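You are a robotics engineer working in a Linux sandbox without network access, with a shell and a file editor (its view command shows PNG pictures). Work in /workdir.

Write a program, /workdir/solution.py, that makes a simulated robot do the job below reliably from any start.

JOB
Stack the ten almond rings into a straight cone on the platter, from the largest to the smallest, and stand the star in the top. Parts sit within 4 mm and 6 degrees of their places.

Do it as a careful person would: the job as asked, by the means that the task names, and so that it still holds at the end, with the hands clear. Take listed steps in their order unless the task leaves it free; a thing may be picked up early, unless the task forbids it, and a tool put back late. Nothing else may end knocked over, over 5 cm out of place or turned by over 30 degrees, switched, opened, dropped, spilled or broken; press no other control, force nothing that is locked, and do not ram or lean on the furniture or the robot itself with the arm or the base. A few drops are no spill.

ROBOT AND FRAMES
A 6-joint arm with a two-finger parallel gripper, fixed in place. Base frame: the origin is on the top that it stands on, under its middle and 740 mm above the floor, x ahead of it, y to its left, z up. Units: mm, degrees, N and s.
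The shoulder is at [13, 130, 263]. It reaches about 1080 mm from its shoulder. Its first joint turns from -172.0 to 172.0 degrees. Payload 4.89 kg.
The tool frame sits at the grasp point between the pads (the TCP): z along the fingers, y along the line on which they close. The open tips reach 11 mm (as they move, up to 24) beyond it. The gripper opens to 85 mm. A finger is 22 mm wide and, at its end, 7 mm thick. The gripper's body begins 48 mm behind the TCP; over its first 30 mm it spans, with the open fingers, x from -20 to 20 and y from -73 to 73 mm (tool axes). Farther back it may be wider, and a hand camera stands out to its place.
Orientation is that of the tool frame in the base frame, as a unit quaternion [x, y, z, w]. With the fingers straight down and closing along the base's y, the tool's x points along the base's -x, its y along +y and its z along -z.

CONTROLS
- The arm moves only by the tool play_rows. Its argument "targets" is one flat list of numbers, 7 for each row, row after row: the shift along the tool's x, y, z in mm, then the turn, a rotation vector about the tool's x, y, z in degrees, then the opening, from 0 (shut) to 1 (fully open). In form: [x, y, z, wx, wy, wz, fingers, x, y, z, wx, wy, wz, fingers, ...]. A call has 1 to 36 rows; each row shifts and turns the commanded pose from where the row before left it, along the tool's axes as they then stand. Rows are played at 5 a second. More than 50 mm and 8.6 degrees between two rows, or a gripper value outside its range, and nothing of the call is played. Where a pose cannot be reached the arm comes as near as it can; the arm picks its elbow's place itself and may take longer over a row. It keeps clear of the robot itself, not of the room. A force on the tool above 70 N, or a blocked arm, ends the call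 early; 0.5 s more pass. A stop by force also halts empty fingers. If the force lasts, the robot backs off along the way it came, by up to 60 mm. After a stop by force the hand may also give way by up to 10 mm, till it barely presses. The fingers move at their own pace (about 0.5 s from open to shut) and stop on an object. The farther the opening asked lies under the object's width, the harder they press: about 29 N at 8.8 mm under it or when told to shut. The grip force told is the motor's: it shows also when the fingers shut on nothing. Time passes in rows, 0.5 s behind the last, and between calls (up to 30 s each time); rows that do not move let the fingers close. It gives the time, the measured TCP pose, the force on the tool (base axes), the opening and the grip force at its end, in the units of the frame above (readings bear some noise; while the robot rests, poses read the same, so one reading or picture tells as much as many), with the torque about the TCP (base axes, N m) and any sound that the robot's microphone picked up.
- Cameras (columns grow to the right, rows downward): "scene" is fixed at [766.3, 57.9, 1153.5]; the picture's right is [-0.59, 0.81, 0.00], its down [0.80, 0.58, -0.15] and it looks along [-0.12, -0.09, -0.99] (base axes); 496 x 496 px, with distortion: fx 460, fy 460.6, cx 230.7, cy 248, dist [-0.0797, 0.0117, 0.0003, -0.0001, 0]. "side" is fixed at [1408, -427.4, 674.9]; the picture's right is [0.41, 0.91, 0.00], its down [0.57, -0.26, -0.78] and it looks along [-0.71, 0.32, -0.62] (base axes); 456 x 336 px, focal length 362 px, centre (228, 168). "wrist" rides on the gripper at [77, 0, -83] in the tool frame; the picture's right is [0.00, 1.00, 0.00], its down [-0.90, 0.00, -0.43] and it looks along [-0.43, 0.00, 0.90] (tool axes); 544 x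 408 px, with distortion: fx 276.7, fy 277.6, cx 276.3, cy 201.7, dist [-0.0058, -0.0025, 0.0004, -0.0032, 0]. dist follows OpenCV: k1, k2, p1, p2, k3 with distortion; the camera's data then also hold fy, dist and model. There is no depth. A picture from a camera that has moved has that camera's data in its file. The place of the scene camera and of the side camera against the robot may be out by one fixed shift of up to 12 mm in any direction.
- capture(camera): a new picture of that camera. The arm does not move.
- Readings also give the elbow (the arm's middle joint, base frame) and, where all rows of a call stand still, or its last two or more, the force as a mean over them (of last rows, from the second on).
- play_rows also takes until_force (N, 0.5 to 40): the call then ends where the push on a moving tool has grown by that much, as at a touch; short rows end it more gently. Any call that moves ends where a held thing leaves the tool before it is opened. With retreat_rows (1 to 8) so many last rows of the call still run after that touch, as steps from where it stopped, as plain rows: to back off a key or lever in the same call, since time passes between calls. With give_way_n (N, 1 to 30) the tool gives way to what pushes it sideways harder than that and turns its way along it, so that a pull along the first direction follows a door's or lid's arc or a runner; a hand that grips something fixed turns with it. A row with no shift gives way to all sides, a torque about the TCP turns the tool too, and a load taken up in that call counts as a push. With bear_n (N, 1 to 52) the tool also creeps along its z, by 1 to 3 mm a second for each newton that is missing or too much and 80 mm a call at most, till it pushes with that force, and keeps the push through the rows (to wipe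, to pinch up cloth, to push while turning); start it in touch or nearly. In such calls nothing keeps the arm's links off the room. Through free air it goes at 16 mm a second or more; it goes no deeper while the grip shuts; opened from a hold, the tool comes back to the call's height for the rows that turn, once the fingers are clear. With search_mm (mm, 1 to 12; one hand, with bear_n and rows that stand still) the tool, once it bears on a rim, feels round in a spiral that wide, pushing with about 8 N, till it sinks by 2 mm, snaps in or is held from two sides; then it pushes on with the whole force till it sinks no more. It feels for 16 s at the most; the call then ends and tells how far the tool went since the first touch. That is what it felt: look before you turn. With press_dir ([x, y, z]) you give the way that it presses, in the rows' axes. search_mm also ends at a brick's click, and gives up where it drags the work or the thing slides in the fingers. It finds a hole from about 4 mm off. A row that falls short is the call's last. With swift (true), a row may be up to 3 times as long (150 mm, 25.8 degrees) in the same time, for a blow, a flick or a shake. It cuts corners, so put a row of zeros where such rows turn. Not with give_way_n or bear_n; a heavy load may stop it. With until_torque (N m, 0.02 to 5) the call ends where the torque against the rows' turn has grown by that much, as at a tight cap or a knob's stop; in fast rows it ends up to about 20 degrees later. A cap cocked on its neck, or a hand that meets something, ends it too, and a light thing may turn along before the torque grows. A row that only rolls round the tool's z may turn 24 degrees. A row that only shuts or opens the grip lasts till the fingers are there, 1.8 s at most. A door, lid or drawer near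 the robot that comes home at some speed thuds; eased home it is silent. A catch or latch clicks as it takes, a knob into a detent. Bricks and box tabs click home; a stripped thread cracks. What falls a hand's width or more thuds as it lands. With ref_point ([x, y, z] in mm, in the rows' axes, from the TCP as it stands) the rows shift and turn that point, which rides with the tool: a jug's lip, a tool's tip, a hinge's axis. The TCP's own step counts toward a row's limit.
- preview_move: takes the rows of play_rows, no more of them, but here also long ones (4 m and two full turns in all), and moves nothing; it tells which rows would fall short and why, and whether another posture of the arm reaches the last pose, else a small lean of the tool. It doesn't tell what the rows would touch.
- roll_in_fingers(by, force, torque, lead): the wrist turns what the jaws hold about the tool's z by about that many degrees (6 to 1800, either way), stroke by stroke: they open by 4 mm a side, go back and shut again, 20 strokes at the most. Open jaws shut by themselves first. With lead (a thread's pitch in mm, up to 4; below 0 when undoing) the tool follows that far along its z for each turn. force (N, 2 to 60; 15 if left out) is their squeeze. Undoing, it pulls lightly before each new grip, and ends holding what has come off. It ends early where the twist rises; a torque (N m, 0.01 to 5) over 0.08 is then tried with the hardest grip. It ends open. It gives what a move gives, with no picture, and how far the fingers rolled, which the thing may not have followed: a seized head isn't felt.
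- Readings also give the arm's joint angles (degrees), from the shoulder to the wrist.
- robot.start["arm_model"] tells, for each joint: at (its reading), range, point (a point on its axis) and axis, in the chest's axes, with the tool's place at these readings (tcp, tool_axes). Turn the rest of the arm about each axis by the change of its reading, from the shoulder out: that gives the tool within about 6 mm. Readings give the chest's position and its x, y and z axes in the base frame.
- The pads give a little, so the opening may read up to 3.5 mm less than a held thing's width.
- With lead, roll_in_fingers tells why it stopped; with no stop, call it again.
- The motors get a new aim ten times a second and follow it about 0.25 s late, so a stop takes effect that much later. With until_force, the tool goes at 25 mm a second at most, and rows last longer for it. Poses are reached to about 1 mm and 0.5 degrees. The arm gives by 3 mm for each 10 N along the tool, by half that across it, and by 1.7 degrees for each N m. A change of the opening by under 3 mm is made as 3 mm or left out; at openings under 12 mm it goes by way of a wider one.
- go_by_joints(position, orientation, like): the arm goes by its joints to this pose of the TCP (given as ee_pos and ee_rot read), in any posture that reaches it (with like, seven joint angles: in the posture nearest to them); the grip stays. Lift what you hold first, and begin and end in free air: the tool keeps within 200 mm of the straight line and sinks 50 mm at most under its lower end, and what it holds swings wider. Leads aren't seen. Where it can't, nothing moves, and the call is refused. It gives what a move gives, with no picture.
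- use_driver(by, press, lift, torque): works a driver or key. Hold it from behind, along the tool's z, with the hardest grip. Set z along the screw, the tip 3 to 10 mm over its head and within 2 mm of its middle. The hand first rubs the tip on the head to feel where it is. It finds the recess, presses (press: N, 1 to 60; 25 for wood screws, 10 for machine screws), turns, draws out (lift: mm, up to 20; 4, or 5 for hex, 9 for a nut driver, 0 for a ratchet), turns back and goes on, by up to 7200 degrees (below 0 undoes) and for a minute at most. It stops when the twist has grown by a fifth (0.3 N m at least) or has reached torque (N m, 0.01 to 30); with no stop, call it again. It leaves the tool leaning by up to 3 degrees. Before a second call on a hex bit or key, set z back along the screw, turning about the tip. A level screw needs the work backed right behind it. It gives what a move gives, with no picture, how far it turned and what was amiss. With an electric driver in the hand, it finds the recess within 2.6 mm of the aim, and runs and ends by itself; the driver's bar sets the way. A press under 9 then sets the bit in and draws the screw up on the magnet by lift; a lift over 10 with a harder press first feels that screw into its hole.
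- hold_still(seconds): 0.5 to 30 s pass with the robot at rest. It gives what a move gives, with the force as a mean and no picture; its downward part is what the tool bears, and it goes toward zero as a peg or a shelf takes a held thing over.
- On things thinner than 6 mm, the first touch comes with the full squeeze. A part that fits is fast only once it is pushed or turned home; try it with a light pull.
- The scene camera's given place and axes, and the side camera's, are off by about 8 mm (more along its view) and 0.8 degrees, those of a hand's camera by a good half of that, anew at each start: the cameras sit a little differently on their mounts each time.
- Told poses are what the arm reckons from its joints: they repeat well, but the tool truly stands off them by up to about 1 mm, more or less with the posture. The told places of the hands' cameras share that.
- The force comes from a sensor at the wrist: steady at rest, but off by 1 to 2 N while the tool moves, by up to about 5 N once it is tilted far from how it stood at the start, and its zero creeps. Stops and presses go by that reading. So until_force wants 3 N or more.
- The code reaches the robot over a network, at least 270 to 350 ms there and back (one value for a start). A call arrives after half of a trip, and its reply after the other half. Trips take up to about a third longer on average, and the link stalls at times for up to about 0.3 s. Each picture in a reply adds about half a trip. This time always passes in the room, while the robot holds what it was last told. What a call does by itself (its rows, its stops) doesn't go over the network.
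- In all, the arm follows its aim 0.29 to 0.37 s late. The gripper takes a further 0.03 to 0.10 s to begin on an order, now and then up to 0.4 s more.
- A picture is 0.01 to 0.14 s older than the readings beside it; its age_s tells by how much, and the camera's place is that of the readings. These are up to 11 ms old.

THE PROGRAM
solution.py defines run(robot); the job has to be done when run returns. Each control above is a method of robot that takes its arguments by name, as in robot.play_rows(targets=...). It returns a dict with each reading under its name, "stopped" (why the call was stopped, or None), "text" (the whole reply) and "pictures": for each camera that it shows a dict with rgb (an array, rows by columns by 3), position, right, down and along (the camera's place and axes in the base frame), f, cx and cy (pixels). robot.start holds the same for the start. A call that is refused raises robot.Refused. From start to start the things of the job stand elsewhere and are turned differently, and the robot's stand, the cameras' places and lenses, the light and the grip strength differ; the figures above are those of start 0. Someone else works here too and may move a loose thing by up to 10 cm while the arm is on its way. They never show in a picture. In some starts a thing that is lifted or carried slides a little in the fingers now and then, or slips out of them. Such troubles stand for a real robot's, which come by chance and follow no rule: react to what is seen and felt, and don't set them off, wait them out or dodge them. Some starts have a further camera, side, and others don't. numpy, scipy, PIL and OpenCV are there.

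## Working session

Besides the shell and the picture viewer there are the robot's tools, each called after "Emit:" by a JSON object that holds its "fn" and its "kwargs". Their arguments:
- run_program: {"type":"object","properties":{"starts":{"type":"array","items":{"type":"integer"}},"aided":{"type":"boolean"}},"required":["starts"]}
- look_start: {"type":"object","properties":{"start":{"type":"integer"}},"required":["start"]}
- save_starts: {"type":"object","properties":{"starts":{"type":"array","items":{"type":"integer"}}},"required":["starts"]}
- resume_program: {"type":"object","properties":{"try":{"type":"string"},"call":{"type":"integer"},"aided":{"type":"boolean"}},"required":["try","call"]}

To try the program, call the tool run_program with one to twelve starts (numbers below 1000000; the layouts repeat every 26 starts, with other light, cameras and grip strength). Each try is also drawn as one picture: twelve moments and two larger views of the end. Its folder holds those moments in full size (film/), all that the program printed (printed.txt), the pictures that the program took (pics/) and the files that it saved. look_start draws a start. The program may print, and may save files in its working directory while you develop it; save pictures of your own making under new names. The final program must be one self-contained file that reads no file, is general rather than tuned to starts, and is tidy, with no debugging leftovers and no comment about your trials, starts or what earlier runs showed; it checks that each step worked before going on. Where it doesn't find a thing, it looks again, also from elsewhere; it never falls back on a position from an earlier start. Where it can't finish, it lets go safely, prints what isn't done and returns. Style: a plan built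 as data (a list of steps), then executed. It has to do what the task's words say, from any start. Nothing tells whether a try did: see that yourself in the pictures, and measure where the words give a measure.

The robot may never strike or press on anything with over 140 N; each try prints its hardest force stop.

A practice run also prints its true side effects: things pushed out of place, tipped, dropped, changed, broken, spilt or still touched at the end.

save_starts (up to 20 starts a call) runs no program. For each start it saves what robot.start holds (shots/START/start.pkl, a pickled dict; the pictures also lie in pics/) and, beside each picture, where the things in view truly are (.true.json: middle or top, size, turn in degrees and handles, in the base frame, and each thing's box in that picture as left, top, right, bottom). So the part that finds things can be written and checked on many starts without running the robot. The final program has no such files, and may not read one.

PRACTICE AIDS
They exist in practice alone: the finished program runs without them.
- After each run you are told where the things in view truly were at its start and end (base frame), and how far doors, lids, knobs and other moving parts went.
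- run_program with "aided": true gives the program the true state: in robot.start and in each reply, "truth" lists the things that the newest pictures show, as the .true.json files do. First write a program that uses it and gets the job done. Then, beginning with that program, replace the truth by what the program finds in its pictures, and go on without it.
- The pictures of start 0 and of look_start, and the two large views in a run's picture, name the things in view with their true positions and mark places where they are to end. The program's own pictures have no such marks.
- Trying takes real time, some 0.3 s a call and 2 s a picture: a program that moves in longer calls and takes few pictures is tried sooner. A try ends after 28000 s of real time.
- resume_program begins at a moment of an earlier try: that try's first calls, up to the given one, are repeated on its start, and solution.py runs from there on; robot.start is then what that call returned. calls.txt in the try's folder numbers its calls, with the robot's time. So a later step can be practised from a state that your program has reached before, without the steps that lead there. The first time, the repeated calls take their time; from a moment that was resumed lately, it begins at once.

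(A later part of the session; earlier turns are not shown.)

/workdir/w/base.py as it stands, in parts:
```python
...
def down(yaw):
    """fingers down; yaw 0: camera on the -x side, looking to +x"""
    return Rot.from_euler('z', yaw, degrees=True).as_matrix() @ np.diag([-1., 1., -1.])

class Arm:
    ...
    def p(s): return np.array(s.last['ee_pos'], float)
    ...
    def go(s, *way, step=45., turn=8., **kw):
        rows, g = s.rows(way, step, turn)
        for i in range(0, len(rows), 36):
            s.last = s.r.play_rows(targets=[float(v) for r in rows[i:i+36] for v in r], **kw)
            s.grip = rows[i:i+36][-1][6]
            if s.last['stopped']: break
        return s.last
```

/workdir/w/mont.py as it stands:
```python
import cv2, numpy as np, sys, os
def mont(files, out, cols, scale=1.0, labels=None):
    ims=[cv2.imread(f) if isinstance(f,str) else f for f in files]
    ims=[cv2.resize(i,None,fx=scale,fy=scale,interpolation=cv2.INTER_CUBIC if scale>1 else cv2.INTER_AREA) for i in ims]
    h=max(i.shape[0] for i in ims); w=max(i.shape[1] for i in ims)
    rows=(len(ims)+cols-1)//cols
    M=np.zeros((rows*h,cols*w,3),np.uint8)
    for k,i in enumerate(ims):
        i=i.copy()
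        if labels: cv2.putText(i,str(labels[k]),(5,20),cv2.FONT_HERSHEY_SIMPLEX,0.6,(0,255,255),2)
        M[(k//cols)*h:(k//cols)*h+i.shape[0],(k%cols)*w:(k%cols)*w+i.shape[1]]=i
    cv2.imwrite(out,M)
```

```bash
cd /workdir; cut -c1-220 runs/005_start0/printed.txt; python3 -c "
import sys,glob; sys.path.insert(0,'w')
from mont import *
f=sorted(glob.glob('runs/005_start0/pics/*wrist.png'))[1:]
mont(f,'w/m1.png',3,labels=[x.split('/')[-1] for x in f])"
```

```text
over 2.8 [533.1, -135.4, 309.8] [0.0, 1.0, 0.002, 0.0] F [0.3, 0.9, 0.0] M [-0.16, 0.03, -0.01] o 85.2 0.2 None
zero 4.0 [533.2, -134.9, 309.9] [0.0, 1.0, 0.0, 0.0] F [0.1, 0.8, -0.5] M [-0.13, 0.0, -0.02] o 85.2 0.0 None
zero 5.2 [533.2, -134.9, 309.9] [0.0, 1.0, 0.0, 0.0] F [0.1, 1.0, -0.5] M [-0.15, 0.0, -0.01] o 85.2 0.0 None
zero 6.3 [533.2, -134.9, 309.9] [0.0, 1.0, 0.0, 0.0] F [-0.1, 0.8, -0.4] M [-0.13, -0.03, -0.01] o 85.2 0.0 None
again 7.5 [534.5, -135.0, 309.7] [0.0, 1.0, 0.0, 0.0] F [-0.3, 0.6, -0.3] M [-0.09, -0.04, 0.0] o 85.2 0.0 None
again 8.7 [534.4, -135.0, 309.8] [0.0, 1.0, 0.0, 0.0] F [-0.3, 0.6, -0.6] M [-0.1, -0.06, 0.0] o 85.2 0.1 None
again 9.8 [533.2, -134.9, 310.7] [0.0, 1.0, 0.0, 0.0] F [-0.1, 0.0, -0.7] M [-0.01, -0.02, -0.01] o 85.2 0.0 None
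small 11.0 [533.4, -134.9, 310.6] [0.0, 1.0, 0.0, 0.0] F [-0.4, 0.3, -1.2] M [-0.03, -0.06, -0.01] o 85.2 0.1 None
small 12.2 [533.4, -134.9, 310.6] [0.0, 1.0, 0.0, 0.0] F [-0.3, 0.3, -0.8] M [-0.05, -0.05, -0.01] o 85.2 0.0 None
small 13.3 [533.4, -134.9, 310.6] [0.0, 1.0, 0.0, 0.0] F [-0.3, 0.1, -0.5] M [-0.01, -0.05, -0.01] o 85.2 0.1 None
above 85 15.5 [532.9, -134.5, 50.0] [0.0, 1.0, 0.001, -0.001] F [-0.2, 0.2, 0.1] M [-0.04, -0.04, 0.0] o 85.2 0.1 None
touch 20.1 [534.3, -135.0, 18.5] [0.0, 1.0, 0.0, 0.0] F [-0.3, -0.3, 1.0] M [0.01, -0.08, -0.01] o 85.2 0.1 stopped in row 19: the force on the tool changed by as much as was asked; the commanded pose now lies on the row
t: 20.1
ee_pos: [534.3, -135.0, 18.5]
ee_rot: [0.0, 1.0, 0.0, 0.0]
force: [-0.3, -0.3, 1.0]
moment: [0.01, -0.08, -0.01]
opening: 85.2
grasp_force: 0.1
joint angles: [-31.6, 32.1, 0.0, 125.6, 157.6, 90.0, -31.6]
elbow: [256.1, -112.0, 623.1]
joints allow a turn about the tool's z of: [200.0, -140.0]
chest position: [-0.1, 0.1, 263.0]
chest axes: [[1.0, 0.0, 0.0], [0.0, 1.0, 0.0], [0.0, 0.0, 1.0]]
stopped in row 19: the force on the tool changed by as much as was asked; the commanded pose now lies on the row's line, as far along as the tool got
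hold 21.4 [534.3, -134.9, 18.6] [0.0, 1.0, 0.0, 0.0] F [-0.2, 0.0, 0.6] M [-0.01, -0.04, 0.0] o 85.2 0.2 None
above 70 22.6 [534.3, -134.7, 49.6] [0.0, 1.0, -0.001, 0.001] F [-0.4, 0.0, -0.3] M [0.0, -0.07, -0.01] o 70.0 0.1 None
touch 26.4 [534.9, -135.0, 23.9] [0.0, 1.0, -0.001, 0.001] F [-0.3, 0.1, 0.5] M [-0.02, -0.07, 0.0] o 70.3 0.5 stopped in row 15: the force on the tool changed by as much as was asked; the commanded pose now lies on the 
hold 27.7 [534.9, -135.0, 24.0] [0.0, 1.0, -0.001, 0.001] F [-0.1, 0.4, -0.1] M [-0.06, -0.03, -0.01] o 70.3 0.5 None
above 50 29.6 [533.6, -135.1, 50.1] [0.0, 1.0, -0.001, 0.001] F [-0.4, 0.6, -0.1] M [-0.1, -0.08, -0.02] o 50.4 0.0 None
touch 33.1 [534.0, -135.1, 29.0] [0.0, 1.0, 0.002, -0.002] F [-0.1, 0.5, 0.9] M [-0.07, -0.03, 0.0] o 50.4 0.1 stopped in row 13: the force on the tool changed by as much as was asked; the commanded pose now lies on the 
hold 34.4 [534.0, -135.1, 29.0] [0.0, 1.0, 0.002, -0.002] F [-0.4, 0.1, 0.8] M [0.0, -0.05, -0.01] o 50.4 0.1 None
above 30 36.2 [533.8, -134.6, 49.6] [0.0, 1.0, -0.001, 0.001] F [0.0, 0.1, -1.3] M [-0.02, -0.02, -0.02] o 30.4 0.1 None
touch 39.4 [533.8, -134.9, 31.4] [0.0, 1.0, -0.001, 0.001] F [0.0, 0.9, 1.1] M [-0.13, -0.02, -0.01] o 30.4 0.2 stopped in row 12: the force on the tool changed by as much as was asked; the commanded pose now lies on the
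hold 40.7 [533.7, -134.9, 31.4] [0.0, 1.0, -0.001, 0.001] F [0.0, 0.7, 0.5] M [-0.1, -0.02, -0.01] o 30.4 0.1 None
above 10 42.5 [533.8, -134.9, 49.9] [0.0, 1.0, 0.003, -0.002] F [-0.2, 0.1, -0.7] M [-0.01, -0.03, -0.02] o 10.3 0.0 None
touch 45.6 [534.0, -134.6, 32.3] [0.0, 1.0, -0.001, 0.0] F [-0.7, 0.4, 0.0] M [-0.03, -0.08, 0.0] o 10.3 0.9 stopped in row 11: the force on the tool changed by as much as was asked; the commanded pose now lies on the ro
hold 46.9 [534.0, -134.6, 32.3] [0.0, 1.0, -0.001, 0.001] F [-0.2, 0.2, 0.1] M [-0.03, -0.02, 0.0] o 10.3 0.1 None
table 49.2 [624.0, -25.6, 39.6] [0.0, 1.0, -0.001, 0.0] F [-0.3, -0.4, 0.4] M [0.06, -0.07, 0.0] o 10.3 0.0 None
touch 52.0 [624.1, -25.8, 24.1] [0.0, 1.0, -0.001, 0.0] F [-0.6, 0.0, 0.8] M [0.01, -0.08, 0.02] o 10.3 0.1 stopped in row 10: the force on the tool changed by as much as was asked; the commanded pose now lies on the row
hold 53.4 [624.1, -25.8, 24.1] [0.0, 1.0, -0.001, 0.001] F [-0.6, 0.1, 0.5] M [-0.02, -0.08, 0.02] o 10.3 0.1 None
over ring 55.9 [476.3, 148.8, 81.3] [0.001, 1.0, 0.0, 0.0] F [-0.3, -0.4, 0.4] M [0.06, -0.06, -0.01] o 35.2 0.0 None
at ring 58.1 [477.1, 148.4, 29.8] [0.001, 1.0, 0.001, -0.001] F [-0.3, 0.0, -0.3] M [0.01, -0.04, 0.0] o 35.2 0.2 None
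close 24 59.9 [477.1, 148.4, 29.9] [0.001, 1.0, 0.001, -0.001] F [-0.4, 0.6, -0.3] M [-0.08, -0.04, -0.01] o 24.4 0.1 None
close 20 61.3 [477.1, 148.4, 29.9] [0.001, 1.0, 0.001, -0.001] F [-0.2, 0.2, -0.1] M [-0.03, -0.03, -0.01] o 20.4 0.0 None
close 17 62.5 [477.1, 148.5, 29.8] [0.001, 1.0, 0.001, -0.001] F [-0.4, 0.5, -0.4] M [-0.06, -0.06, -0.01] o 17.2 0.0 None
close 14 64.3 [477.1, 148.5, 29.8] [0.001, 1.0, 0.001, -0.001] F [-0.5, 0.6, -0.3] M [-0.08, -0.05, -0.01] o 14.8 1.1 None
close 11 65.5 [477.1, 148.5, 29.8] [0.001, 1.0, 0.001, -0.001] F [-0.5, 0.4, -0.3] M [-0.04, -0.05, -0.02] o 14.4 8.3 None
close 8 66.8 [477.0, 148.5, 29.8] [0.001, 1.0, 0.001, -0.001] F [-0.3, 0.5, -0.2] M [-0.06, -0.04, -0.02] o 13.9 16.6 None
close 0 68.6 [477.1, 148.5, 29.8] [0.001, 1.0, 0.002, -0.001] F [-0.3, 0.5, -0.2] M [-0.05, -0.02, -0.01] o 13.2 28.8 None
lifted 71.3 [477.1, 148.5, 80.2] [-0.003, 1.0, -0.002, 0.0] F [-0.2, 0.1, -1.1] M [0.03, -0.04, -0.03] o 12.4 28.3 None
t: 71.3
ee_pos: [477.1, 148.5, 80.2]
ee_rot: [-0.003, 1.0, -0.002, 0.0]
force: [-0.2, 0.1, -1.1]
moment: [0.03, -0.04, -0.03]
opening: 12.4
grasp_force: 28.3
joint angles: [2.1, 18.4, 0.0, 132.9, 151.3, 90.2, 1.8]
elbow: [194.0, 12.0, 666.0]
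joints allow a turn about the tool's z of: [170.0, -170.0]
chest position: [-0.1, 0.1, 263.0]
chest axes: [[1.0, 0.0, 0.0], [0.0, 1.0, 0.0], [0.0, 0.0, 1.0]]
{'name': 'almond ring', 'centre': [477.0, 96.0, 61.0], 'size': [122.0, 122.0, 13.0], 'yaw': -149.0, 'tilt': 0, 'foot_top_z': [54.0, 68.0]}
hold 74.6 [477.3, 148.5, 80.3] [-0.003, 1.0, -0.002, 0.0] F [-0.2, 0.2, -1.6] M [0.0, -0.04, -0.04] o 12.4 29.3 None
over pl 76.7 [533.1, -82.2, 79.5] [0.002, 1.0, 0.003, 0.0] F [-0.1, 0.5, -0.8] M [-0.04, 0.0, -0.02] o 12.4 28.8 None
{'name': 'almond ring', 'centre': [532.0, -135.0, 60.0], 'size': [122.0, 122.0, 13.0], 'yaw': -149.0, 'tilt': 0, 'foot_top_z': [53.0, 67.0]}
touch 83.1 [533.7, -81.4, 33.9] [-0.003, 1.0, -0.003, -0.001] F [0.3, -0.2, 0.9] M [0.06, -0.02, 0.0] o 12.0 29.1 stopped in row 25: the force on the tool changed by as much as was asked; the commanded pose now lies on t
{'name': 'almond ring', 'centre': [534.0, -135.0, 15.0], 'size': [122.0, 122.0, 13.0], 'yaw': -149.0, 'tilt': 0, 'foot_top_z': [8.0, 22.0]}
open 84.9 [533.7, -81.3, 33.8] [-0.003, 1.0, -0.003, -0.001] F [-0.3, -0.1, 0.2] M [0.02, -0.05, 0.0] o 34.8 0.1 None
over pl 86.5 [533.6, -82.2, 149.7] [0.002, 1.0, 0.0, 0.002] F [-0.2, 0.2, -0.7] M [-0.03, -0.04, -0.02] o 34.8 0.1 None
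{'name': 'almond ring', 'centre': [534.0, -135.0, 14.0], 'size': [122.0, 122.0, 13.0], 'yaw': -149.0, 'tilt': 0, 'foot_top_z': [8.0, 21.0]}
{'stopped': None, 'text': "would fall short: row 1 (row 1: the arm would meet the robot's body; short by 46.0 mm and 0.0 degrees; another posture of the arm reaches the last pose)", 'would fall short': "row 1 (row 1: the
```

View /workdir/w/m1.png

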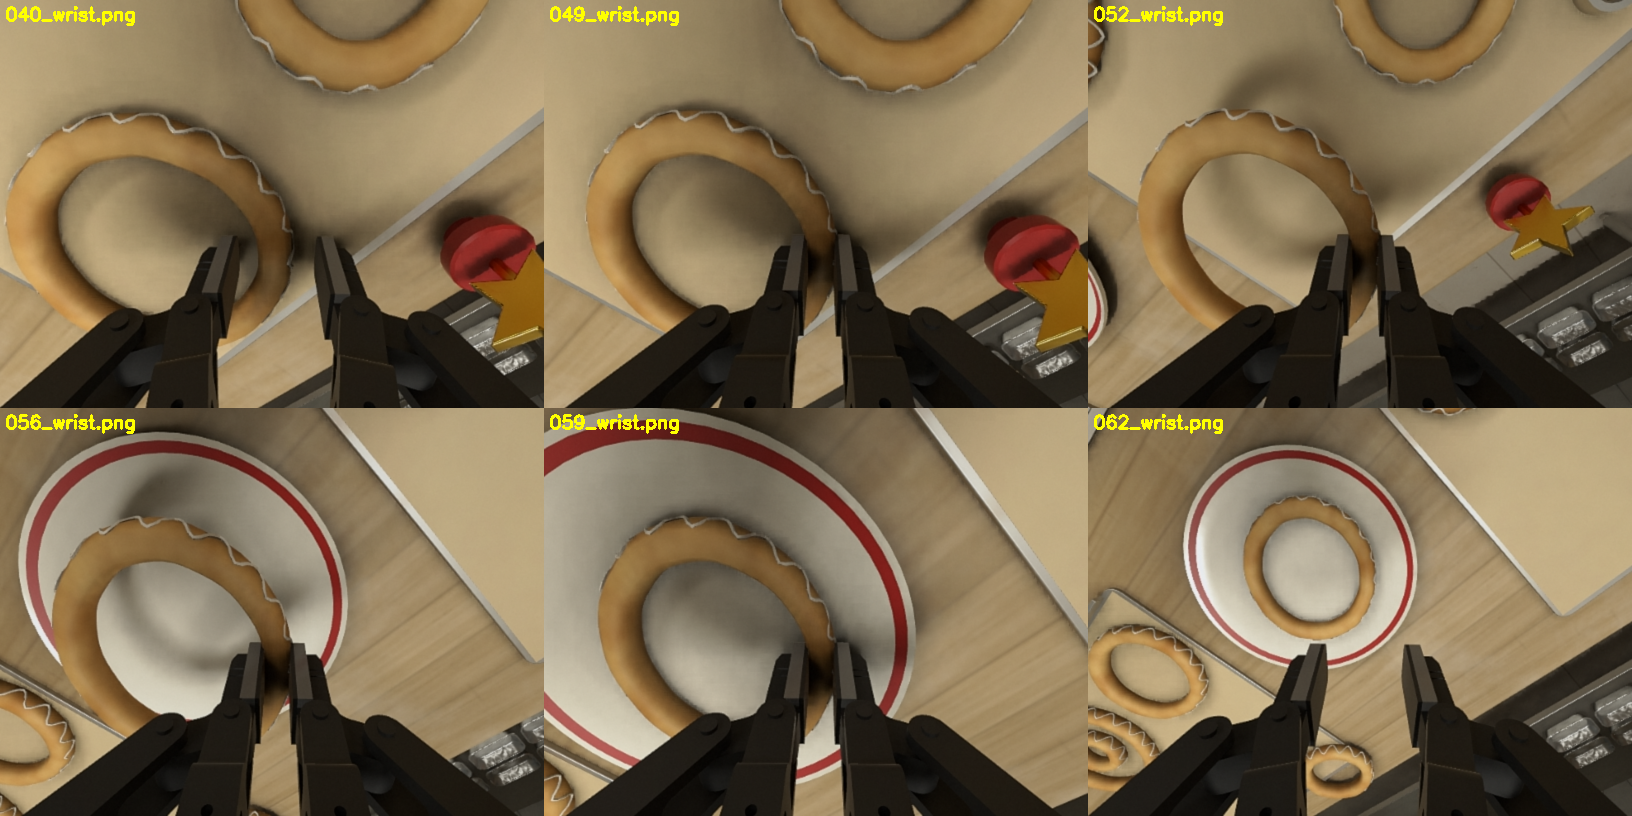

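```bash
cd /workdir; cat > w/ex3.py <<'E'
def run(robot):
    A = Arm(robot)
    things = robot.start['truth']
    def get(n, size=None, T=None):
        return [t for t in (T or things) if t['name'].startswith(n) and (size is None or t['size'][0]==size)][0]
    def show(tag):
        r = A.last
        try: t = get('alm',D,r['truth']); t=(t['centre'],t['tilt'],t['foot_top_z'])
        except Exception: t=None
        print(tag, r['t'], r['ee_pos'], 'F',r['force'], 'o',r['opening'], r['grasp_force'], (r['stopped'] or '')[:30], t)
    x0 = round(robot.start['ee_pos'][0])
    ask = {484:12.5, 361:11.3, 564:10, 383:8}[x0]
    pl = np.array(get('red')['centre'])
    A.go(([A.p[0],A.p[1],330],None,None),([pl[0],pl[1],330],down(0),27/85))
    z = 8
    for D in (142,122,112):
        c = np.array(get('alm',D)['centre'])
        g = c + [0,D/2-7.5,0]
        A.go(([pl[0],pl[1],120],None,None),([g[0],g[1],120],None,None),([g[0],g[1],60],None,None))
        A.go(([g[0],g[1],4+24+1.5],down(0),None), step=10); show('at ring')
        A.go((None,None,18/85))
        A.go((None,None,ask/85)); show('close %s'%ask)
        A.go(([g[0],g[1],80],down(0),None), step=10); show('lifted')
        A.last = robot.hold_still(seconds=3); show('hold')
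        g = pl + [0,D/2-7.5,0]
        A.go(([g[0],g[1],80],down(0),None)); show('over pl')
        A.go(([g[0],g[1],20],down(0),None), step=2, until_force=3); show('touch')
        A.go((None,None,27/85)); show('open')
        A.go(([g[0],g[1],120],down(0),None)); show('over pl')
        if D==142: pl = pl
        if D==122: break
E
cat w/base.py w/ex3.py > solution.py
```

```text
(no output)
```

Emit:
{"fn": "run_program", "kwargs": {"starts": [0,2,3,5], "aided": true}}

```text
start 0: the program ran to its end; ended at 52 s after 21 calls; force stops 0; side effects: none; picture: runs/006_start0/film.png
truly, at the start (base frame, mm): red rimmed platter middle [534.0, -135.0, 7.0], turned 142.0 degrees; almond ring middle [760.0, -407.0, 10.0], turned 135.0 degrees; almond ring middle [257.0, 80.0, 10.0], turned 174.0 degrees; almond ring middle [477.0, 95.0, 10.0], turned -149.0 degrees; almond ring middle [642.0, -303.0, 10.0], turned -114.0 degrees; almond ring middle [369.0, -30.0, 10.0], turned -75.0 degrees; almond ring middle [793.0, -117.0, 10.0], turned 167.0 degrees; almond ring middle [366.0, 174.0, 10.0], turned -1.0 degrees; almond ring middle [970.0, -298.0, 10.0], turned 92.0 degrees; almond ring middle [760.0, -407.0, 10.0], turned 71.0 degrees; almond ring middle [257.0, 80.0, 10.0], turned 110.0 degrees; star topper middle [470.0, 237.0, 33.0], turned 132.0 degrees; lined cookie sheet middle [361.0, 86.0, 7.0], turned 137.0 degrees
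truly, at the end (base frame, mm): red rimmed platter middle [534.0, -135.0, 7.0], turned 142.0 degrees; almond ring middle [533.0, -135.0, 14.0], turned 134.0 degrees; almond ring middle [257.0, 80.0, 10.0], turned 174.0 degrees; almond ring middle [534.0, -134.0, 27.0], turned -149.0 degrees; almond ring middle [642.0, -303.0, 10.0], turned -114.0 degrees; almond ring middle [369.0, -30.0, 10.0], turned -75.0 degrees; almond ring middle [793.0, -117.0, 10.0], turned 167.0 degrees; almond ring middle [366.0, 174.0, 10.0], turned -1.0 degrees; almond ring middle [970.0, -298.0, 10.0], turned 92.0 degrees; almond ring middle [760.0, -407.0, 10.0], turned 71.0 degrees; almond ring middle [257.0, 80.0, 10.0], turned 110.0 degrees; star topper middle [470.0, 237.0, 33.0], turned 132.0 degrees; lined cookie sheet middle [361.0, 86.0, 7.0], turned 137.0 degrees; leaflet middle [368.0, -348.0, 133.0], turned 133.0 degrees; lined cookie sheet middle [764.0, -304.0, 7.0], turned 135.0 degrees
at ring 8.6 [759.0, -342.9, 29.1] F [0.2, 0.1, 0.0] o 27.6 0.0  ([760.0, -407.0, 10.0], 0, [4.0, 17.0])
close 12.5 11.3 [759.1, -343.0, 29.2] F [-0.2, -0.2, 0.1] o 15.6 6.5  ([759.0, -406.0, 10.0], 0, [4.0, 17.0])
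lifted 13.5 [760.2, -343.9, 80.0] F [0.0, 0.3, -1.4] o 15.1 6.0  ([760.0, -407.0, 60.0], 1, [52.0, 68.0])
hold 17.3 [760.2, -343.9, 79.9] F [0.1, 0.1, -1.4] o 15.1 6.0  ([760.0, -407.0, 60.0], 1, [52.0, 68.0])
over pl 19.8 [532.8, -71.9, 79.6] F [0.0, -0.5, -0.8] o 15.1 6.3  ([533.0, -135.0, 59.0], 1, [51.0, 68.0])
touch 25.7 [533.0, -72.2, 33.4] F [0.1, -0.2, 0.3] o 15.1 6.0 stopped in row 25: the force o ([533.0, -135.0, 14.0], 0, [8.0, 21.0])
open 27.1 [533.0, -72.3, 33.4] F [-0.4, -0.4, -0.1] o 26.8 0.0  ([533.0, -135.0, 14.0], 0, [8.0, 21.0])
over pl 28.5 [534.0, -70.9, 119.4] F [0.4, 0.7, -0.6] o 26.8 0.1  ([533.0, -135.0, 14.0], 0, [8.0, 21.0])
at ring 33.4 [476.3, 148.4, 30.2] F [-0.4, 0.6, 0.1] o 26.8 0.1  ([477.0, 95.0, 10.0], 0, [4.0, 17.0])
close 12.5 36.2 [476.3, 148.5, 30.3] F [-0.1, 0.4, 1.0] o 14.8 4.6  ([477.0, 96.0, 10.0], 0, [4.0, 17.0])
lifted 38.2 [477.5, 148.2, 79.7] F [-0.1, 0.5, -1.1] o 14.4 4.1  ([477.0, 96.0, 51.0], 8, [33.0, 70.0])
hold 42.0 [477.6, 148.2, 79.7] F [-0.5, 0.1, -1.2] o 14.4 3.4  ([477.0, 96.0, 51.0], 8, [33.0, 70.0])
over pl 44.2 [534.1, -82.4, 79.6] F [-0.5, 0.0, -0.6] o 14.4 3.8  ([533.0, -134.0, 51.0], 9, [33.0, 70.0])
touch 48.7 [534.1, -81.6, 46.0] F [-0.1, 0.1, -0.5] o 14.4 3.9 stopped in row 19: the force o ([534.0, -134.0, 28.0], 0, [21.0, 34.0])
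open 50.1 [534.3, -81.6, 46.2] F [-0.3, 0.2, 0.2] o 26.8 0.0  ([534.0, -134.0, 27.0], 0, [21.0, 34.0])
over pl 51.5 [532.7, -81.0, 120.3] F [-0.8, -0.1, -0.9] o 27.1 0.2  ([534.0, -134.0, 27.0], 0, [21.0, 34.0])

start 2: the program ran to its end; ended at 54 s after 21 calls; force stops 0; side effects: none; picture: runs/006_start2/film.png
truly, at the start (base frame, mm): red rimmed platter middle [544.0, 2.0, 7.0], turned 135.0 degrees; almond ring middle [733.0, -289.0, 10.0], turned 134.0 degrees; almond ring middle [258.0, 223.0, 10.0], turned 169.0 degrees; almond ring middle [479.0, 217.0, 10.0], turned -154.0 degrees; almond ring middle [674.0, -128.0, 10.0], turned -69.0 degrees; almond ring middle [360.0, 103.0, 10.0], turned -80.0 degrees; almond ring middle [789.0, -40.0, 10.0], turned 38.0 degrees; almond ring middle [376.0, 306.0, 10.0], turned -6.0 degrees; almond ring middle [872.0, -127.0, 10.0], turned 33.0 degrees; almond ring middle [733.0, -289.0, 10.0], turned 70.0 degrees; almond ring middle [258.0, 223.0, 10.0], turned 105.0 degrees; star topper middle [281.0, 447.0, 13.0], turned -137.0 degrees; leaflet middle [345.0, -186.0, 133.0], turned 142.0 degrees; chocolate cookie middle [96.0, -512.0, 119.0], turned 129.0 degrees; cherry cookie middle [28.0, -452.0, 119.0], turned 147.0 degrees; chip cookie middle [-40.0, -393.0, 119.0], turned 142.0 degrees
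truly, at the end (base frame, mm): red rimmed platter middle [544.0, 2.0, 7.0], turned 135.0 degrees; almond ring middle [545.0, 2.0, 14.0], turned 135.0 degrees; almond ring middle [258.0, 223.0, 10.0], turned 169.0 degrees; almond ring middle [545.0, 3.0, 27.0], turned -154.0 degrees; almond ring middle [674.0, -128.0, 10.0], turned -69.0 degrees; almond ring middle [360.0, 103.0, 10.0], turned -80.0 degrees; almond ring middle [789.0, -40.0, 10.0], turned 38.0 degrees; almond ring middle [376.0, 306.0, 10.0], turned -6.0 degrees; almond ring middle [872.0, -127.0, 10.0], turned 33.0 degrees; almond ring middle [733.0, -289.0, 10.0], turned 70.0 degrees; almond ring middle [258.0, 223.0, 10.0], turned 105.0 degrees; star topper middle [281.0, 447.0, 13.0], turned -137.0 degrees; lined cookie sheet middle [362.0, 220.0, 7.0], turned 132.0 degrees; leaflet middle [345.0, -186.0, 133.0], turned 142.0 degrees; lined cookie sheet middle [739.0, -186.0, 7.0], turned 134.0 degrees
at ring 8.3 [733.4, -225.1, 29.2] F [0.2, -0.6, -0.1] o 27.4 0.0  ([733.0, -289.0, 10.0], 0, [4.0, 17.0])
close 11.3 11.0 [733.4, -225.3, 30.2] F [-0.4, 0.4, 0.2] o 14.8 18.7  ([734.0, -289.0, 11.0], 0, [4.0, 17.0])
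lifted 13.0 [733.1, -225.1, 79.9] F [0.2, -0.1, -0.4] o 14.8 17.7  ([734.0, -289.0, 60.0], 0, [53.0, 67.0])
hold 16.8 [733.1, -225.1, 79.7] F [0.2, 0.0, -0.5] o 14.8 18.8  ([734.0, -289.0, 60.0], 0, [53.0, 67.0])
over pl 19.7 [543.6, 65.2, 82.0] F [0.1, -0.4, -0.6] o 14.8 18.0  ([545.0, 2.0, 62.0], 1, [54.0, 69.0])
touch 26.1 [544.6, 65.1, 34.2] F [0.5, 0.0, 0.7] o 14.8 18.4 stopped in row 28: the force o ([545.0, 2.0, 15.0], 0, [8.0, 21.0])
open 27.4 [544.6, 65.1, 34.2] F [-0.1, 0.2, 0.3] o 27.0 0.0  ([545.0, 2.0, 14.0], 0, [8.0, 21.0])
over pl 28.8 [543.7, 65.0, 120.1] F [0.1, -0.1, 0.0] o 27.0 0.1  ([545.0, 2.0, 14.0], 0, [8.0, 21.0])
at ring 33.7 [478.9, 270.5, 29.3] F [-0.1, 0.0, 0.4] o 27.0 0.0  ([479.0, 217.0, 10.0], 0, [4.0, 17.0])
close 11.3 36.4 [478.8, 270.5, 29.3] F [0.1, 0.0, 0.6] o 15.2 15.2  ([480.0, 218.0, 10.0], 0, [4.0, 17.0])
lifted 38.6 [478.7, 270.4, 79.7] F [0.5, 0.0, -0.4] o 14.8 15.1  ([479.0, 218.0, 61.0], 0, [54.0, 68.0])
hold 42.4 [478.8, 270.5, 79.7] F [0.1, 0.1, -0.1] o 14.8 15.3  ([480.0, 218.0, 61.0], 0, [54.0, 68.0])
over pl 45.3 [543.9, 56.5, 78.6] F [0.0, -0.1, -0.4] o 14.8 15.3  ([545.0, 3.0, 59.0], 1, [52.0, 66.0])
touch 49.9 [544.8, 56.2, 46.0] F [0.0, 0.2, 1.2] o 14.8 15.3 stopped in row 19: the force o ([545.0, 3.0, 27.0], 0, [21.0, 34.0])
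open 51.3 [543.7, 55.9, 46.0] F [0.3, 0.1, 0.5] o 27.0 0.1  ([545.0, 3.0, 27.0], 0, [21.0, 34.0])
over pl 53.5 [544.3, 55.2, 120.0] F [0.3, -0.1, -0.5] o 27.0 0.0  ([545.0, 3.0, 27.0], 0, [21.0, 34.0])

start 3: the program ran to its end; ended at 52 s after 21 calls; force stops 0; side effects: none; picture: runs/006_start3/film.png
truly, at the start (base frame, mm): red rimmed platter middle [526.0, -8.0, 7.0], turned 40.0 degrees; almond ring middle [760.0, -265.0, 10.0], turned 135.0 degrees; almond ring middle [257.0, 209.0, 10.0], turned 175.0 degrees; almond ring middle [477.0, 227.0, 10.0], turned -148.0 degrees; almond ring middle [642.0, -161.0, 10.0], turned -114.0 degrees; almond ring middle [370.0, 101.0, 10.0], turned -74.0 degrees; almond ring middle [795.0, -61.0, 10.0], turned 169.0 degrees; almond ring middle [365.0, 304.0, 10.0], turned 0.0 degrees; almond ring middle [943.0, -99.0, 9.0], turned 104.0 degrees; almond ring middle [760.0, -265.0, 10.0], turned 71.0 degrees; almond ring middle [257.0, 209.0, 10.0], turned 111.0 degrees; star topper middle [390.0, 453.0, 33.0], turned -45.0 degrees; leaflet middle [384.0, -222.0, 133.0], turned 136.0 degrees; lined cookie sheet middle [360.0, 217.0, 7.0], turned 138.0 degrees; lined cookie sheet middle [764.0, -163.0, 7.0], turned 135.0 degrees
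truly, at the end (base frame, mm): red rimmed platter middle [526.0, -8.0, 7.0], turned 40.0 degrees; almond ring middle [527.0, -7.0, 14.0], turned 135.0 degrees; almond ring middle [257.0, 209.0, 10.0], turned 175.0 degrees; almond ring middle [526.0, -7.0, 27.0], turned -147.0 degrees; almond ring middle [642.0, -161.0, 10.0], turned -114.0 degrees; almond ring middle [370.0, 101.0, 10.0], turned -74.0 degrees; almond ring middle [795.0, -61.0, 10.0], turned 169.0 degrees; almond ring middle [365.0, 304.0, 10.0], turned 0.0 degrees; almond ring middle [943.0, -99.0, 9.0], turned 104.0 degrees; almond ring middle [760.0, -265.0, 10.0], turned 71.0 degrees; almond ring middle [257.0, 209.0, 10.0], turned 111.0 degrees; star topper middle [390.0, 453.0, 33.0], turned -45.0 degrees; lined cookie sheet middle [360.0, 217.0, 7.0], turned 138.0 degrees; leaflet middle [384.0, -222.0, 133.0], turned 136.0 degrees; lined cookie sheet middle [764.0, -163.0, 7.0], turned 135.0 degrees
at ring 7.2 [760.1, -201.4, 29.5] F [0.2, -0.1, 0.6] o 26.9 0.0  ([760.0, -265.0, 10.0], 0, [4.0, 17.0])
close 10 10.1 [760.0, -201.3, 29.5] F [0.5, 0.3, 0.9] o 14.8 15.6  ([760.0, -264.0, 10.0], 0, [4.0, 17.0])
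lifted 12.3 [759.4, -201.2, 80.3] F [0.0, 0.2, -0.9] o 14.8 15.5  ([760.0, -264.0, 61.0], 0, [55.0, 68.0])
hold 16.1 [759.3, -201.2, 80.2] F [-0.1, 0.4, -0.8] o 14.8 15.8  ([760.0, -264.0, 61.0], 0, [54.0, 68.0])
over pl 18.8 [526.3, 55.6, 79.0] F [0.0, 0.0, -0.2] o 14.8 15.5  ([526.0, -7.0, 60.0], 0, [53.0, 67.0])
touch 24.7 [526.8, 55.5, 33.6] F [0.4, 0.0, 1.1] o 14.8 16.3 stopped in row 25: the force o ([527.0, -7.0, 14.0], 0, [8.0, 21.0])
open 26.1 [526.8, 55.2, 33.9] F [0.4, -1.5, 1.7] o 26.9 0.1  ([527.0, -7.0, 14.0], 0, [8.0, 21.0])
over pl 27.6 [525.3, 55.6, 118.8] F [0.0, 0.0, -0.6] o 26.9 0.1  ([527.0, -7.0, 14.0], 0, [8.0, 21.0])
at ring 32.8 [477.5, 280.2, 29.7] F [0.1, 0.0, 0.7] o 26.9 0.0  ([477.0, 227.0, 10.0], 0, [4.0, 17.0])
close 10 35.6 [477.3, 280.1, 29.5] F [0.0, -0.2, 1.1] o 14.0 11.4  ([477.0, 228.0, 10.0], 0, [4.0, 17.0])
lifted 37.9 [476.8, 280.0, 79.7] F [-0.2, -0.3, -0.8] o 14.0 11.5  ([477.0, 228.0, 61.0], 0, [54.0, 67.0])
hold 41.7 [476.9, 280.0, 79.8] F [-0.2, -0.4, -0.6] o 14.0 11.9  ([477.0, 228.0, 61.0], 0, [54.0, 67.0])
over pl 44.1 [525.4, 45.2, 80.8] F [-0.2, -0.2, -0.2] o 14.0 11.3  ([525.0, -7.0, 62.0], 0, [55.0, 69.0])
touch 48.9 [526.2, 45.7, 46.2] F [0.2, 0.2, 1.9] o 14.0 11.6 stopped in row 20: the force o ([526.0, -7.0, 27.0], 0, [21.0, 34.0])
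open 50.4 [526.2, 45.7, 46.2] F [0.5, 0.1, 1.1] o 26.9 0.2  ([526.0, -7.0, 27.0], 0, [21.0, 34.0])
over pl 51.8 [526.0, 46.0, 120.3] F [0.1, -0.1, -0.2] o 26.9 0.0  ([526.0, -7.0, 27.0], 0, [21.0, 34.0])

start 5: the program ran to its end; ended at 52 s after 21 calls; force stops 0; side effects: none; picture: runs/006_start5/film.png
truly, at the start (base frame, mm): red rimmed platter middle [506.0, -103.0, 7.0], turned 135.0 degrees; almond ring middle [725.0, -371.0, 10.0], turned 135.0 degrees; almond ring middle [227.0, 104.0, 10.0], turned 175.0 degrees; almond ring middle [447.0, 120.0, 10.0], turned -148.0 degrees; almond ring middle [607.0, -267.0, 10.0], turned -114.0 degrees; almond ring middle [340.0, -6.0, 10.0], turned -74.0 degrees; almond ring middle [769.0, -87.0, 10.0], turned -61.0 degrees; almond ring middle [336.0, 198.0, 10.0], turned 0.0 degrees; almond ring middle [909.0, -242.0, 10.0], turned -155.0 degrees; almond ring middle [725.0, -371.0, 10.0], turned 71.0 degrees; almond ring middle [227.0, 104.0, 10.0], turned 111.0 degrees; star topper middle [422.0, 278.0, 33.0], turned 115.0 degrees; leaflet middle [318.0, -292.0, 133.0], turned 134.0 degrees; sweet bun middle [36.0, -612.0, 286.0]
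truly, at the end (base frame, mm): red rimmed platter middle [506.0, -103.0, 7.0], turned 135.0 degrees; almond ring middle [508.0, -102.0, 14.0], turned 136.0 degrees; almond ring middle [227.0, 104.0, 10.0], turned 175.0 degrees; almond ring middle [502.0, -102.0, 27.0], turned -149.0 degrees; almond ring middle [607.0, -267.0, 10.0], turned -114.0 degrees; almond ring middle [340.0, -6.0, 10.0], turned -74.0 degrees; almond ring middle [769.0, -87.0, 10.0], turned -61.0 degrees; almond ring middle [336.0, 198.0, 10.0], turned 0.0 degrees; almond ring middle [909.0, -242.0, 10.0], turned -155.0 degrees; almond ring middle [725.0, -371.0, 10.0], turned 71.0 degrees; almond ring middle [227.0, 104.0, 10.0], turned 111.0 degrees; star topper middle [422.0, 278.0, 33.0], turned 115.0 degrees; lined cookie sheet middle [331.0, 111.0, 7.0], turned 138.0 degrees; leaflet middle [318.0, -292.0, 133.0], turned 134.0 degrees; lined cookie sheet middle [728.0, -269.0, 7.0], turned 135.0 degrees
at ring 8.0 [725.2, -307.4, 29.7] F [0.1, 0.1, 0.2] o 27.2 0.2  ([725.0, -371.0, 10.0], 0, [4.0, 17.0])
close 8 10.8 [725.2, -307.4, 29.8] F [-0.2, 0.1, 0.1] o 14.8 20.1  ([725.0, -371.0, 10.0], 0, [4.0, 17.0])
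lifted 12.9 [724.9, -307.1, 80.3] F [-0.1, 0.0, -1.1] o 14.8 20.0  ([725.0, -371.0, 61.0], 0, [54.0, 68.0])
hold 16.8 [724.9, -307.1, 80.1] F [0.0, 0.2, -0.8] o 14.8 20.2  ([725.0, -371.0, 61.0], 0, [54.0, 67.0])
over pl 19.4 [507.0, -38.9, 79.0] F [0.5, 0.1, -0.8] o 14.8 20.6  ([508.0, -102.0, 59.0], 0, [53.0, 66.0])
touch 25.1 [507.5, -38.9, 34.1] F [0.5, 0.0, 0.2] o 14.8 20.0 stopped in row 25: the force o ([508.0, -102.0, 14.0], 0, [8.0, 21.0])
open 26.5 [507.3, -38.8, 34.1] F [0.3, 0.0, 0.0] o 26.8 0.0  ([508.0, -102.0, 14.0], 0, [8.0, 21.0])
over pl 27.9 [505.3, -39.7, 119.9] F [0.1, 0.0, -0.5] o 26.8 0.0  ([508.0, -102.0, 14.0], 0, [8.0, 21.0])
at ring 32.9 [447.1, 173.7, 29.4] F [0.3, -0.1, 0.1] o 26.8 0.0  ([447.0, 120.0, 10.0], 0, [4.0, 17.0])
close 8 35.7 [447.1, 173.8, 29.3] F [0.3, 0.1, 0.1] o 14.0 14.7  ([448.0, 121.0, 10.0], 0, [4.0, 17.0])
lifted 37.9 [446.7, 173.2, 80.0] F [0.2, -0.1, -1.2] o 14.0 14.1  ([448.0, 121.0, 61.0], 0, [55.0, 68.0])
hold 41.7 [446.6, 173.2, 80.0] F [0.1, 0.2, -1.2] o 14.0 14.5  ([447.0, 121.0, 61.0], 0, [55.0, 68.0])
over pl 43.9 [505.7, -49.6, 80.9] F [0.1, 0.3, -0.8] o 14.0 14.1  ([506.0, -103.0, 62.0], 0, [55.0, 69.0])
touch 48.6 [505.9, -49.5, 46.2] F [0.1, 0.1, 0.1] o 14.0 14.0 stopped in row 19: the force o ([506.0, -103.0, 27.0], 0, [21.0, 34.0])
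open 50.0 [505.9, -49.5, 46.3] F [0.0, 0.1, 0.1] o 26.8 0.0  ([503.0, -103.0, 27.0], 2, [18.0, 37.0])
over pl 51.3 [505.1, -49.3, 119.6] F [0.3, 0.2, -0.5] o 26.8 0.0  ([502.0, -102.0, 27.0], 1, [19.0, 36.0])
```

```bash
cd /workdir; python3 - <<'E'
import pickle,numpy as np,os
from scipy.spatial.transform import Rotation as Rot
for s in [0,1,2,4,9,12,22,35]:
    d=pickle.load(open(f'shots/{s}/start.pkl','rb')); w=d['pictures']['wrist']; R=Rot.from_quat(d['ee_rot']).as_matrix(); m=d['arm_model']; P=np.array(m['point'])
    print(s,np.round(R.T@(w['position']-d['ee_pos']),1),np.round(R.T@w['along'],3),np.round(R.T@w['right'],3),w['f'],w['cx'],w['cy'],w['dist'], np.round(np.linalg.norm(np.diff(np.vstack([P,m['tcp']]),axis=0),axis=1),1), P[0], m['range'][0])
E
cat > w/ex4.py <<'E'
def run(robot):
    A = Arm(robot)
    things = robot.start['truth']
    log = {'things':things, 'pics':[], 'probe':[]}
    def get(n, size=None, T=None):
        return [t for t in (T or things) if t['name'].startswith(n) and (size is None or t['size'][0]==size)][0]
    def snap(tag):
        r = robot.capture(camera='wrist'); log['pics'].append((tag, r['pictures']['wrist'], A.last['ee_pos'], A.last['ee_rot'], A.last['opening'], r.get('truth')))
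    def look(tag, target, yaw, dist, pitch=0, off=(0,0,0)):
        R = down(yaw) @ Rot.from_euler('y', pitch, degrees=True).as_matrix()
        cam = np.array(target) + off - dist*(R @ np.array([-.43,0,.9]))
        p = cam - R @ np.array([77,0,-83.])
        A.go((p, R, None)); snap(tag)
    pl = np.array(get('red')['centre'])
    A.go(([A.p[0],A.p[1],350],None,None),([pl[0],pl[1],350],down(0),0)); A.go((None,None,0)); 
    out=['shut %s %s'%(A.last['opening'],A.last['grasp_force'])]
    A.go((None,None,1))
    for yaw,dist,pitch,off in [(0,300,0,(0,0,0)),(0,250,20,(0,40,0)),(60,250,0,(0,0,0)),(120,330,10,(0,0,0)),(140,250,20,(0,-20,0)),(60,400,25,(60,60,0)),(0,400,0,(0,100,0)),(-60,330,10,(0,0,0)),(-130,300,25,(0,0,0)),(-60,220,15,(0,0,0))]:
        look('platter', pl, yaw, dist, pitch, off)
    c = np.array(get('alm',122)['centre'])
    for yaw,dist,pitch in [(0,250,25),(0,200,0),(60,200,-15),(120,200,10),(-60,220,-20)]:
        look('ring122', c, yaw, dist, pitch)
    st = np.array(get('star')['centre'])
    A.go(([A.p[0],A.p[1],200],down(0),None),([st[0],st[1],200],None,None))
    for yaw,dist,pitch in [(0,170,25),(0,160,0),(60,170,-20),(120,160,10),(30,180,-28),(-45,170,-20)]:
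        look('star', st, yaw, dist, pitch)
    g = c + [0,-(61-7.5),0]
    A.go(([A.p[0],A.p[1],200],down(0),27/85),([g[0],g[1],200],None,None),([g[0],g[1],60],None,None))
    A.go(([g[0],g[1],30],down(0),None), step=10)
    for seq in ([18,14,11],[18,13,10],[18,12,10.5],[12.5,11.5,11,12],[11.3],[12.5]):
        for w in seq:
            A.go((None,None,w/85)); out.append('%s:%s/%s'%(w,A.last['opening'],A.last['grasp_force']))
            if A.last['grasp_force']>16: break
        A.go((None,None,27/85)); out.append('|')
    print(' '.join(out))
    A.go(([g[0],g[1],300],down(0),None),([450,100,300],None,None))
    if round(robot.start['ee_pos'][0])==484:
        rng = np.random.default_rng(0)
        p0,R0 = A.p,A.R
        for i in range(500):
            b = rng.uniform(-10,70); rad = rng.uniform(140,300)
            p1 = np.array([60+rad*np.cos(np.radians(b)),rad*np.sin(np.radians(b)),rng.choice([25,25,60,120,200])])
            R1 = down(b-30+rng.uniform(-150,150))@Rot.from_euler('y',rng.uniform(-35,35),degrees=True).as_matrix()
            pm = np.array([60+420*np.cos(np.radians(b)),420*np.sin(np.radians(b)),p1[2]+60])
            w = Rot.from_matrix(R0.T@R1).as_rotvec(degrees=True)
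            rows = [*(R0.T@(pm-p0)),*w,.3, *(R1.T@(p1-pm)),0,0,0,.3]
            try: t = robot.preview_move(targets=[float(x) for x in rows])['text']
            except robot.Refused as e: t = 'refused %s'%e
            log['probe'].append((pm,p1,R1,t))
    pickle.dump(log, open('log.pkl','wb'))
E
cat w/base.py w/ex4.py > solution.py
```

```text
0 [ 77.1   0.1 -82.7] [-0.431  0.001  0.902] [ 0.     1.    -0.001] 276.7 276.3 201.7 [-0.0058 -0.0025  0.0004 -0.0032  0.    ] [138.    0.  444.8 392.  127.  141.4 142.1] [60.  0.  0.] [-170.0, 170.0]
1 [ 77.2  -0.2 -82.8] [-0.43  -0.     0.903] [-0.002  1.    -0.001] 276.7 276.3 201.7 [-0.0058 -0.0025  0.0004 -0.0032  0.    ] [138.    0.  444.8 392.  127.  141.4 142. ] [60.  0.  0.] [-170.0, 170.0]
2 [ 77.    0.5 -82.9] [-0.431 -0.001  0.902] [0.001 1.    0.001] 276.7 276.3 201.7 [-0.0058 -0.0025  0.0004 -0.0032  0.    ] [138.    0.  444.8 392.  127.  141.5 142. ] [60.  0.  0.] [-170.0, 170.0]
4 [ 76.6  -0.1 -82.5] [-0.43   0.     0.903] [ 0.  1. -0.] 276.7 276.3 201.7 [-0.0058 -0.0025  0.0004 -0.0032  0.    ] [138.    0.  444.8 392.  127.  141.4 142.1] [60.  0.  0.] [-170.0, 170.0]
9 [ 76.9   0.2 -82.6] [-0.43   0.001  0.903] [-0.     1.    -0.001] 276.7 276.3 201.7 [-0.0058 -0.0025  0.0004 -0.0032  0.    ] [138.    0.  444.7 392.  127.  141.4 142.1] [60.  0.  0.] [-170.0, 170.0]
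12 [ 77.   0. -83.] [-0.431 -0.     0.902] [0.001 1.    0.   ] 276.7 276.3 201.7 [-0.0058 -0.0025  0.0004 -0.0032  0.    ] [138.    0.  444.7 392.  126.9 141.4 142. ] [60.  0.  0.] [-170.0, 170.0]
22 [ 77.   -0.3 -82.7] [-0.429  0.001  0.904] [ 0.002  1.    -0.   ] 276.7 276.3 201.7 [-0.0058 -0.0025  0.0004 -0.0032  0.    ] [138.    0.  444.8 392.  127.  141.4 142. ] [60.  0.  0.] [-170.0, 170.0]
35 [ 77.1   0.3 -82.6] [-0.43  -0.     0.903] [-0.  1.  0.] 276.7 276.3 201.7 [-0.0058 -0.0025  0.0004 -0.0032  0.    ] [138.    0.  444.8 392.  127.  141.4 142. ] [60.  0.  0.] [-170.0, 170.0]
```

Emit:
{"fn": "run_program", "kwargs": {"starts": [0,2,7], "aided": true}}

```text
start 0: the program ran to its end; ended at 265 s after 570 calls; force stops 0; side effects: none; picture: runs/007_start0/film.png
truly, at the start (base frame, mm): red rimmed platter middle [534.0, -135.0, 7.0], turned 142.0 degrees; almond ring middle [760.0, -407.0, 10.0], turned 135.0 degrees; almond ring middle [257.0, 80.0, 10.0], turned 174.0 degrees; almond ring middle [477.0, 95.0, 10.0], turned -149.0 degrees; almond ring middle [642.0, -303.0, 10.0], turned -114.0 degrees; almond ring middle [369.0, -30.0, 10.0], turned -75.0 degrees; almond ring middle [793.0, -117.0, 10.0], turned 167.0 degrees; almond ring middle [366.0, 174.0, 10.0], turned -1.0 degrees; almond ring middle [970.0, -298.0, 10.0], turned 92.0 degrees; almond ring middle [760.0, -407.0, 10.0], turned 71.0 degrees; almond ring middle [257.0, 80.0, 10.0], turned 110.0 degrees; star topper middle [470.0, 237.0, 33.0], turned 132.0 degrees; lined cookie sheet middle [361.0, 86.0, 7.0], turned 137.0 degrees
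truly, at the end (base frame, mm): red rimmed platter middle [534.0, -135.0, 7.0], turned 142.0 degrees; almond ring middle [760.0, -407.0, 10.0], turned 135.0 degrees; almond ring middle [257.0, 80.0, 10.0], turned 174.0 degrees; almond ring middle [477.0, 94.0, 10.0], turned -149.0 degrees; almond ring middle [642.0, -303.0, 10.0], turned -114.0 degrees; almond ring middle [369.0, -30.0, 10.0], turned -75.0 degrees; almond ring middle [793.0, -117.0, 10.0], turned 167.0 degrees; almond ring middle [366.0, 174.0, 10.0], turned -1.0 degrees; almond ring middle [970.0, -298.0, 10.0], turned 92.0 degrees; almond ring middle [760.0, -407.0, 10.0], turned 71.0 degrees; almond ring middle [257.0, 80.0, 10.0], turned 110.0 degrees; star topper middle [470.0, 237.0, 33.0], turned 132.0 degrees; lined cookie sheet middle [361.0, 86.0, 7.0], turned 137.0 degrees
shut 0.0 22.1 18:18.4/0.1 14:15.1/1.1 11:14.4/8.2 | 18:17.6/0.2 13:14.8/3.8 10:14.4/9.6 | 18:18.4/0.2 12:14.4/6.7 10.5:14.4/8.5 | 12.5:14.8/4.7 11.5:14.4/7.5 11:14.4/7.1 12:14.4/7.4 | 11.3:14.4/7.9 | 12.5:14.8/3.8 |

start 2: the program ran to its end; ended at 109 s after 70 calls; force stops 0; side effects: none; picture: runs/007_start2/film.png
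truly, at the start (base frame, mm): red rimmed platter middle [544.0, 2.0, 7.0], turned 135.0 degrees; almond ring middle [733.0, -289.0, 10.0], turned 134.0 degrees; almond ring middle [258.0, 223.0, 10.0], turned 169.0 degrees; almond ring middle [479.0, 217.0, 10.0], turned -154.0 degrees; almond ring middle [674.0, -128.0, 10.0], turned -69.0 degrees; almond ring middle [360.0, 103.0, 10.0], turned -80.0 degrees; almond ring middle [789.0, -40.0, 10.0], turned 38.0 degrees; almond ring middle [376.0, 306.0, 10.0], turned -6.0 degrees; almond ring middle [872.0, -127.0, 10.0], turned 33.0 degrees; almond ring middle [733.0, -289.0, 10.0], turned 70.0 degrees; almond ring middle [258.0, 223.0, 10.0], turned 105.0 degrees; star topper middle [281.0, 447.0, 13.0], turned -137.0 degrees; leaflet middle [345.0, -186.0, 133.0], turned 142.0 degrees; chocolate cookie middle [96.0, -512.0, 119.0], turned 129.0 degrees; cherry cookie middle [28.0, -452.0, 119.0], turned 147.0 degrees; chip cookie middle [-40.0, -393.0, 119.0], turned 142.0 degrees
truly, at the end (base frame, mm): red rimmed platter middle [544.0, 2.0, 7.0], turned 135.0 degrees; almond ring middle [733.0, -289.0, 10.0], turned 134.0 degrees; almond ring middle [258.0, 223.0, 10.0], turned 169.0 degrees; almond ring middle [480.0, 216.0, 10.0], turned -155.0 degrees; almond ring middle [674.0, -128.0, 10.0], turned -69.0 degrees; almond ring middle [360.0, 103.0, 10.0], turned -80.0 degrees; almond ring middle [789.0, -40.0, 10.0], turned 38.0 degrees; almond ring middle [376.0, 306.0, 10.0], turned -6.0 degrees; almond ring middle [872.0, -127.0, 10.0], turned 33.0 degrees; almond ring middle [733.0, -289.0, 10.0], turned 70.0 degrees; almond ring middle [258.0, 223.0, 10.0], turned 105.0 degrees; star topper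 middle [281.0, 447.0, 13.0], turned -137.0 degrees; lined cookie sheet middle [362.0, 220.0, 7.0], turned 132.0 degrees; leaflet middle [345.0, -186.0, 133.0], turned 142.0 degrees
shut 0.0 34.9 18:18.2/0.1 14:15.6/4.0 11:15.2/16.6 | 18:17.9/0.0 13:15.6/7.6 10:14.8/23.4 | 18:17.5/0.1 12:15.2/14.4 10.5:14.8/19.7 | 12.5:15.2/10.7 11.5:15.2/16.0 11:15.2/15.3 12:15.2/13.1 | 11.3:15.2/15.0 | 12.5:15.2/10.5 |

start 7: the program ran to its end; ended at 104 s after 69 calls; force stops 0; side effects: none; picture: runs/007_start7/film.png
truly, at the start (base frame, mm): red rimmed platter middle [506.0, -32.0, 7.0], turned 135.0 degrees; almond ring middle [716.0, -310.0, 10.0], turned 135.0 degrees; almond ring middle [238.0, 192.0, 10.0], turned 172.0 degrees; almond ring middle [458.0, 196.0, 10.0], turned -151.0 degrees; almond ring middle [621.0, -166.0, 10.0], turned 125.0 degrees; almond ring middle [344.0, 77.0, 10.0], turned -77.0 degrees; almond ring middle [770.0, -59.0, 10.0], turned 86.0 degrees; almond ring middle [351.0, 280.0, 10.0], turned -3.0 degrees; almond ring middle [877.0, -152.0, 10.0], turned -139.0 degrees; almond ring middle [716.0, -310.0, 10.0], turned 71.0 degrees; almond ring middle [238.0, 192.0, 10.0], turned 108.0 degrees; star topper middle [296.0, 376.0, 33.0], turned 156.0 degrees; leaflet middle [325.0, -212.0, 133.0], turned 135.0 degrees; lined cookie sheet middle [342.0, 193.0, 7.0], turned 135.0 degrees
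truly, at the end (base frame, mm): red rimmed platter middle [506.0, -32.0, 7.0], turned 135.0 degrees; almond ring middle [716.0, -310.0, 10.0], turned 135.0 degrees; almond ring middle [238.0, 192.0, 10.0], turned 172.0 degrees; almond ring middle [459.0, 195.0, 10.0], turned -151.0 degrees; almond ring middle [621.0, -166.0, 10.0], turned 125.0 degrees; almond ring middle [344.0, 77.0, 10.0], turned -77.0 degrees; almond ring middle [770.0, -59.0, 10.0], turned 86.0 degrees; almond ring middle [351.0, 280.0, 10.0], turned -3.0 degrees; almond ring middle [877.0, -152.0, 10.0], turned -139.0 degrees; almond ring middle [716.0, -310.0, 10.0], turned 71.0 degrees; almond ring middle [238.0, 192.0, 10.0], turned 108.0 degrees; star topper middle [296.0, 376.0, 33.0], turned 156.0 degrees; lined cookie sheet middle [342.0, 193.0, 7.0], turned 135.0 degrees; leaflet middle [325.0, -212.0, 133.0], turned 135.0 degrees
shut 0.0 34.6 18:17.6/0.0 14:15.1/4.1 11:14.9/17.4 | 18:17.6/0.0 13:15.1/6.7 10:14.3/21.5 | 18:18.4/0.0 12:14.9/12.2 10.5:14.9/19.6 | 12.5:14.9/10.6 11.5:14.9/12.3 11:14.9/16.5 | 11.3:14.9/14.3 | 12.5:14.9/10.5 |
```

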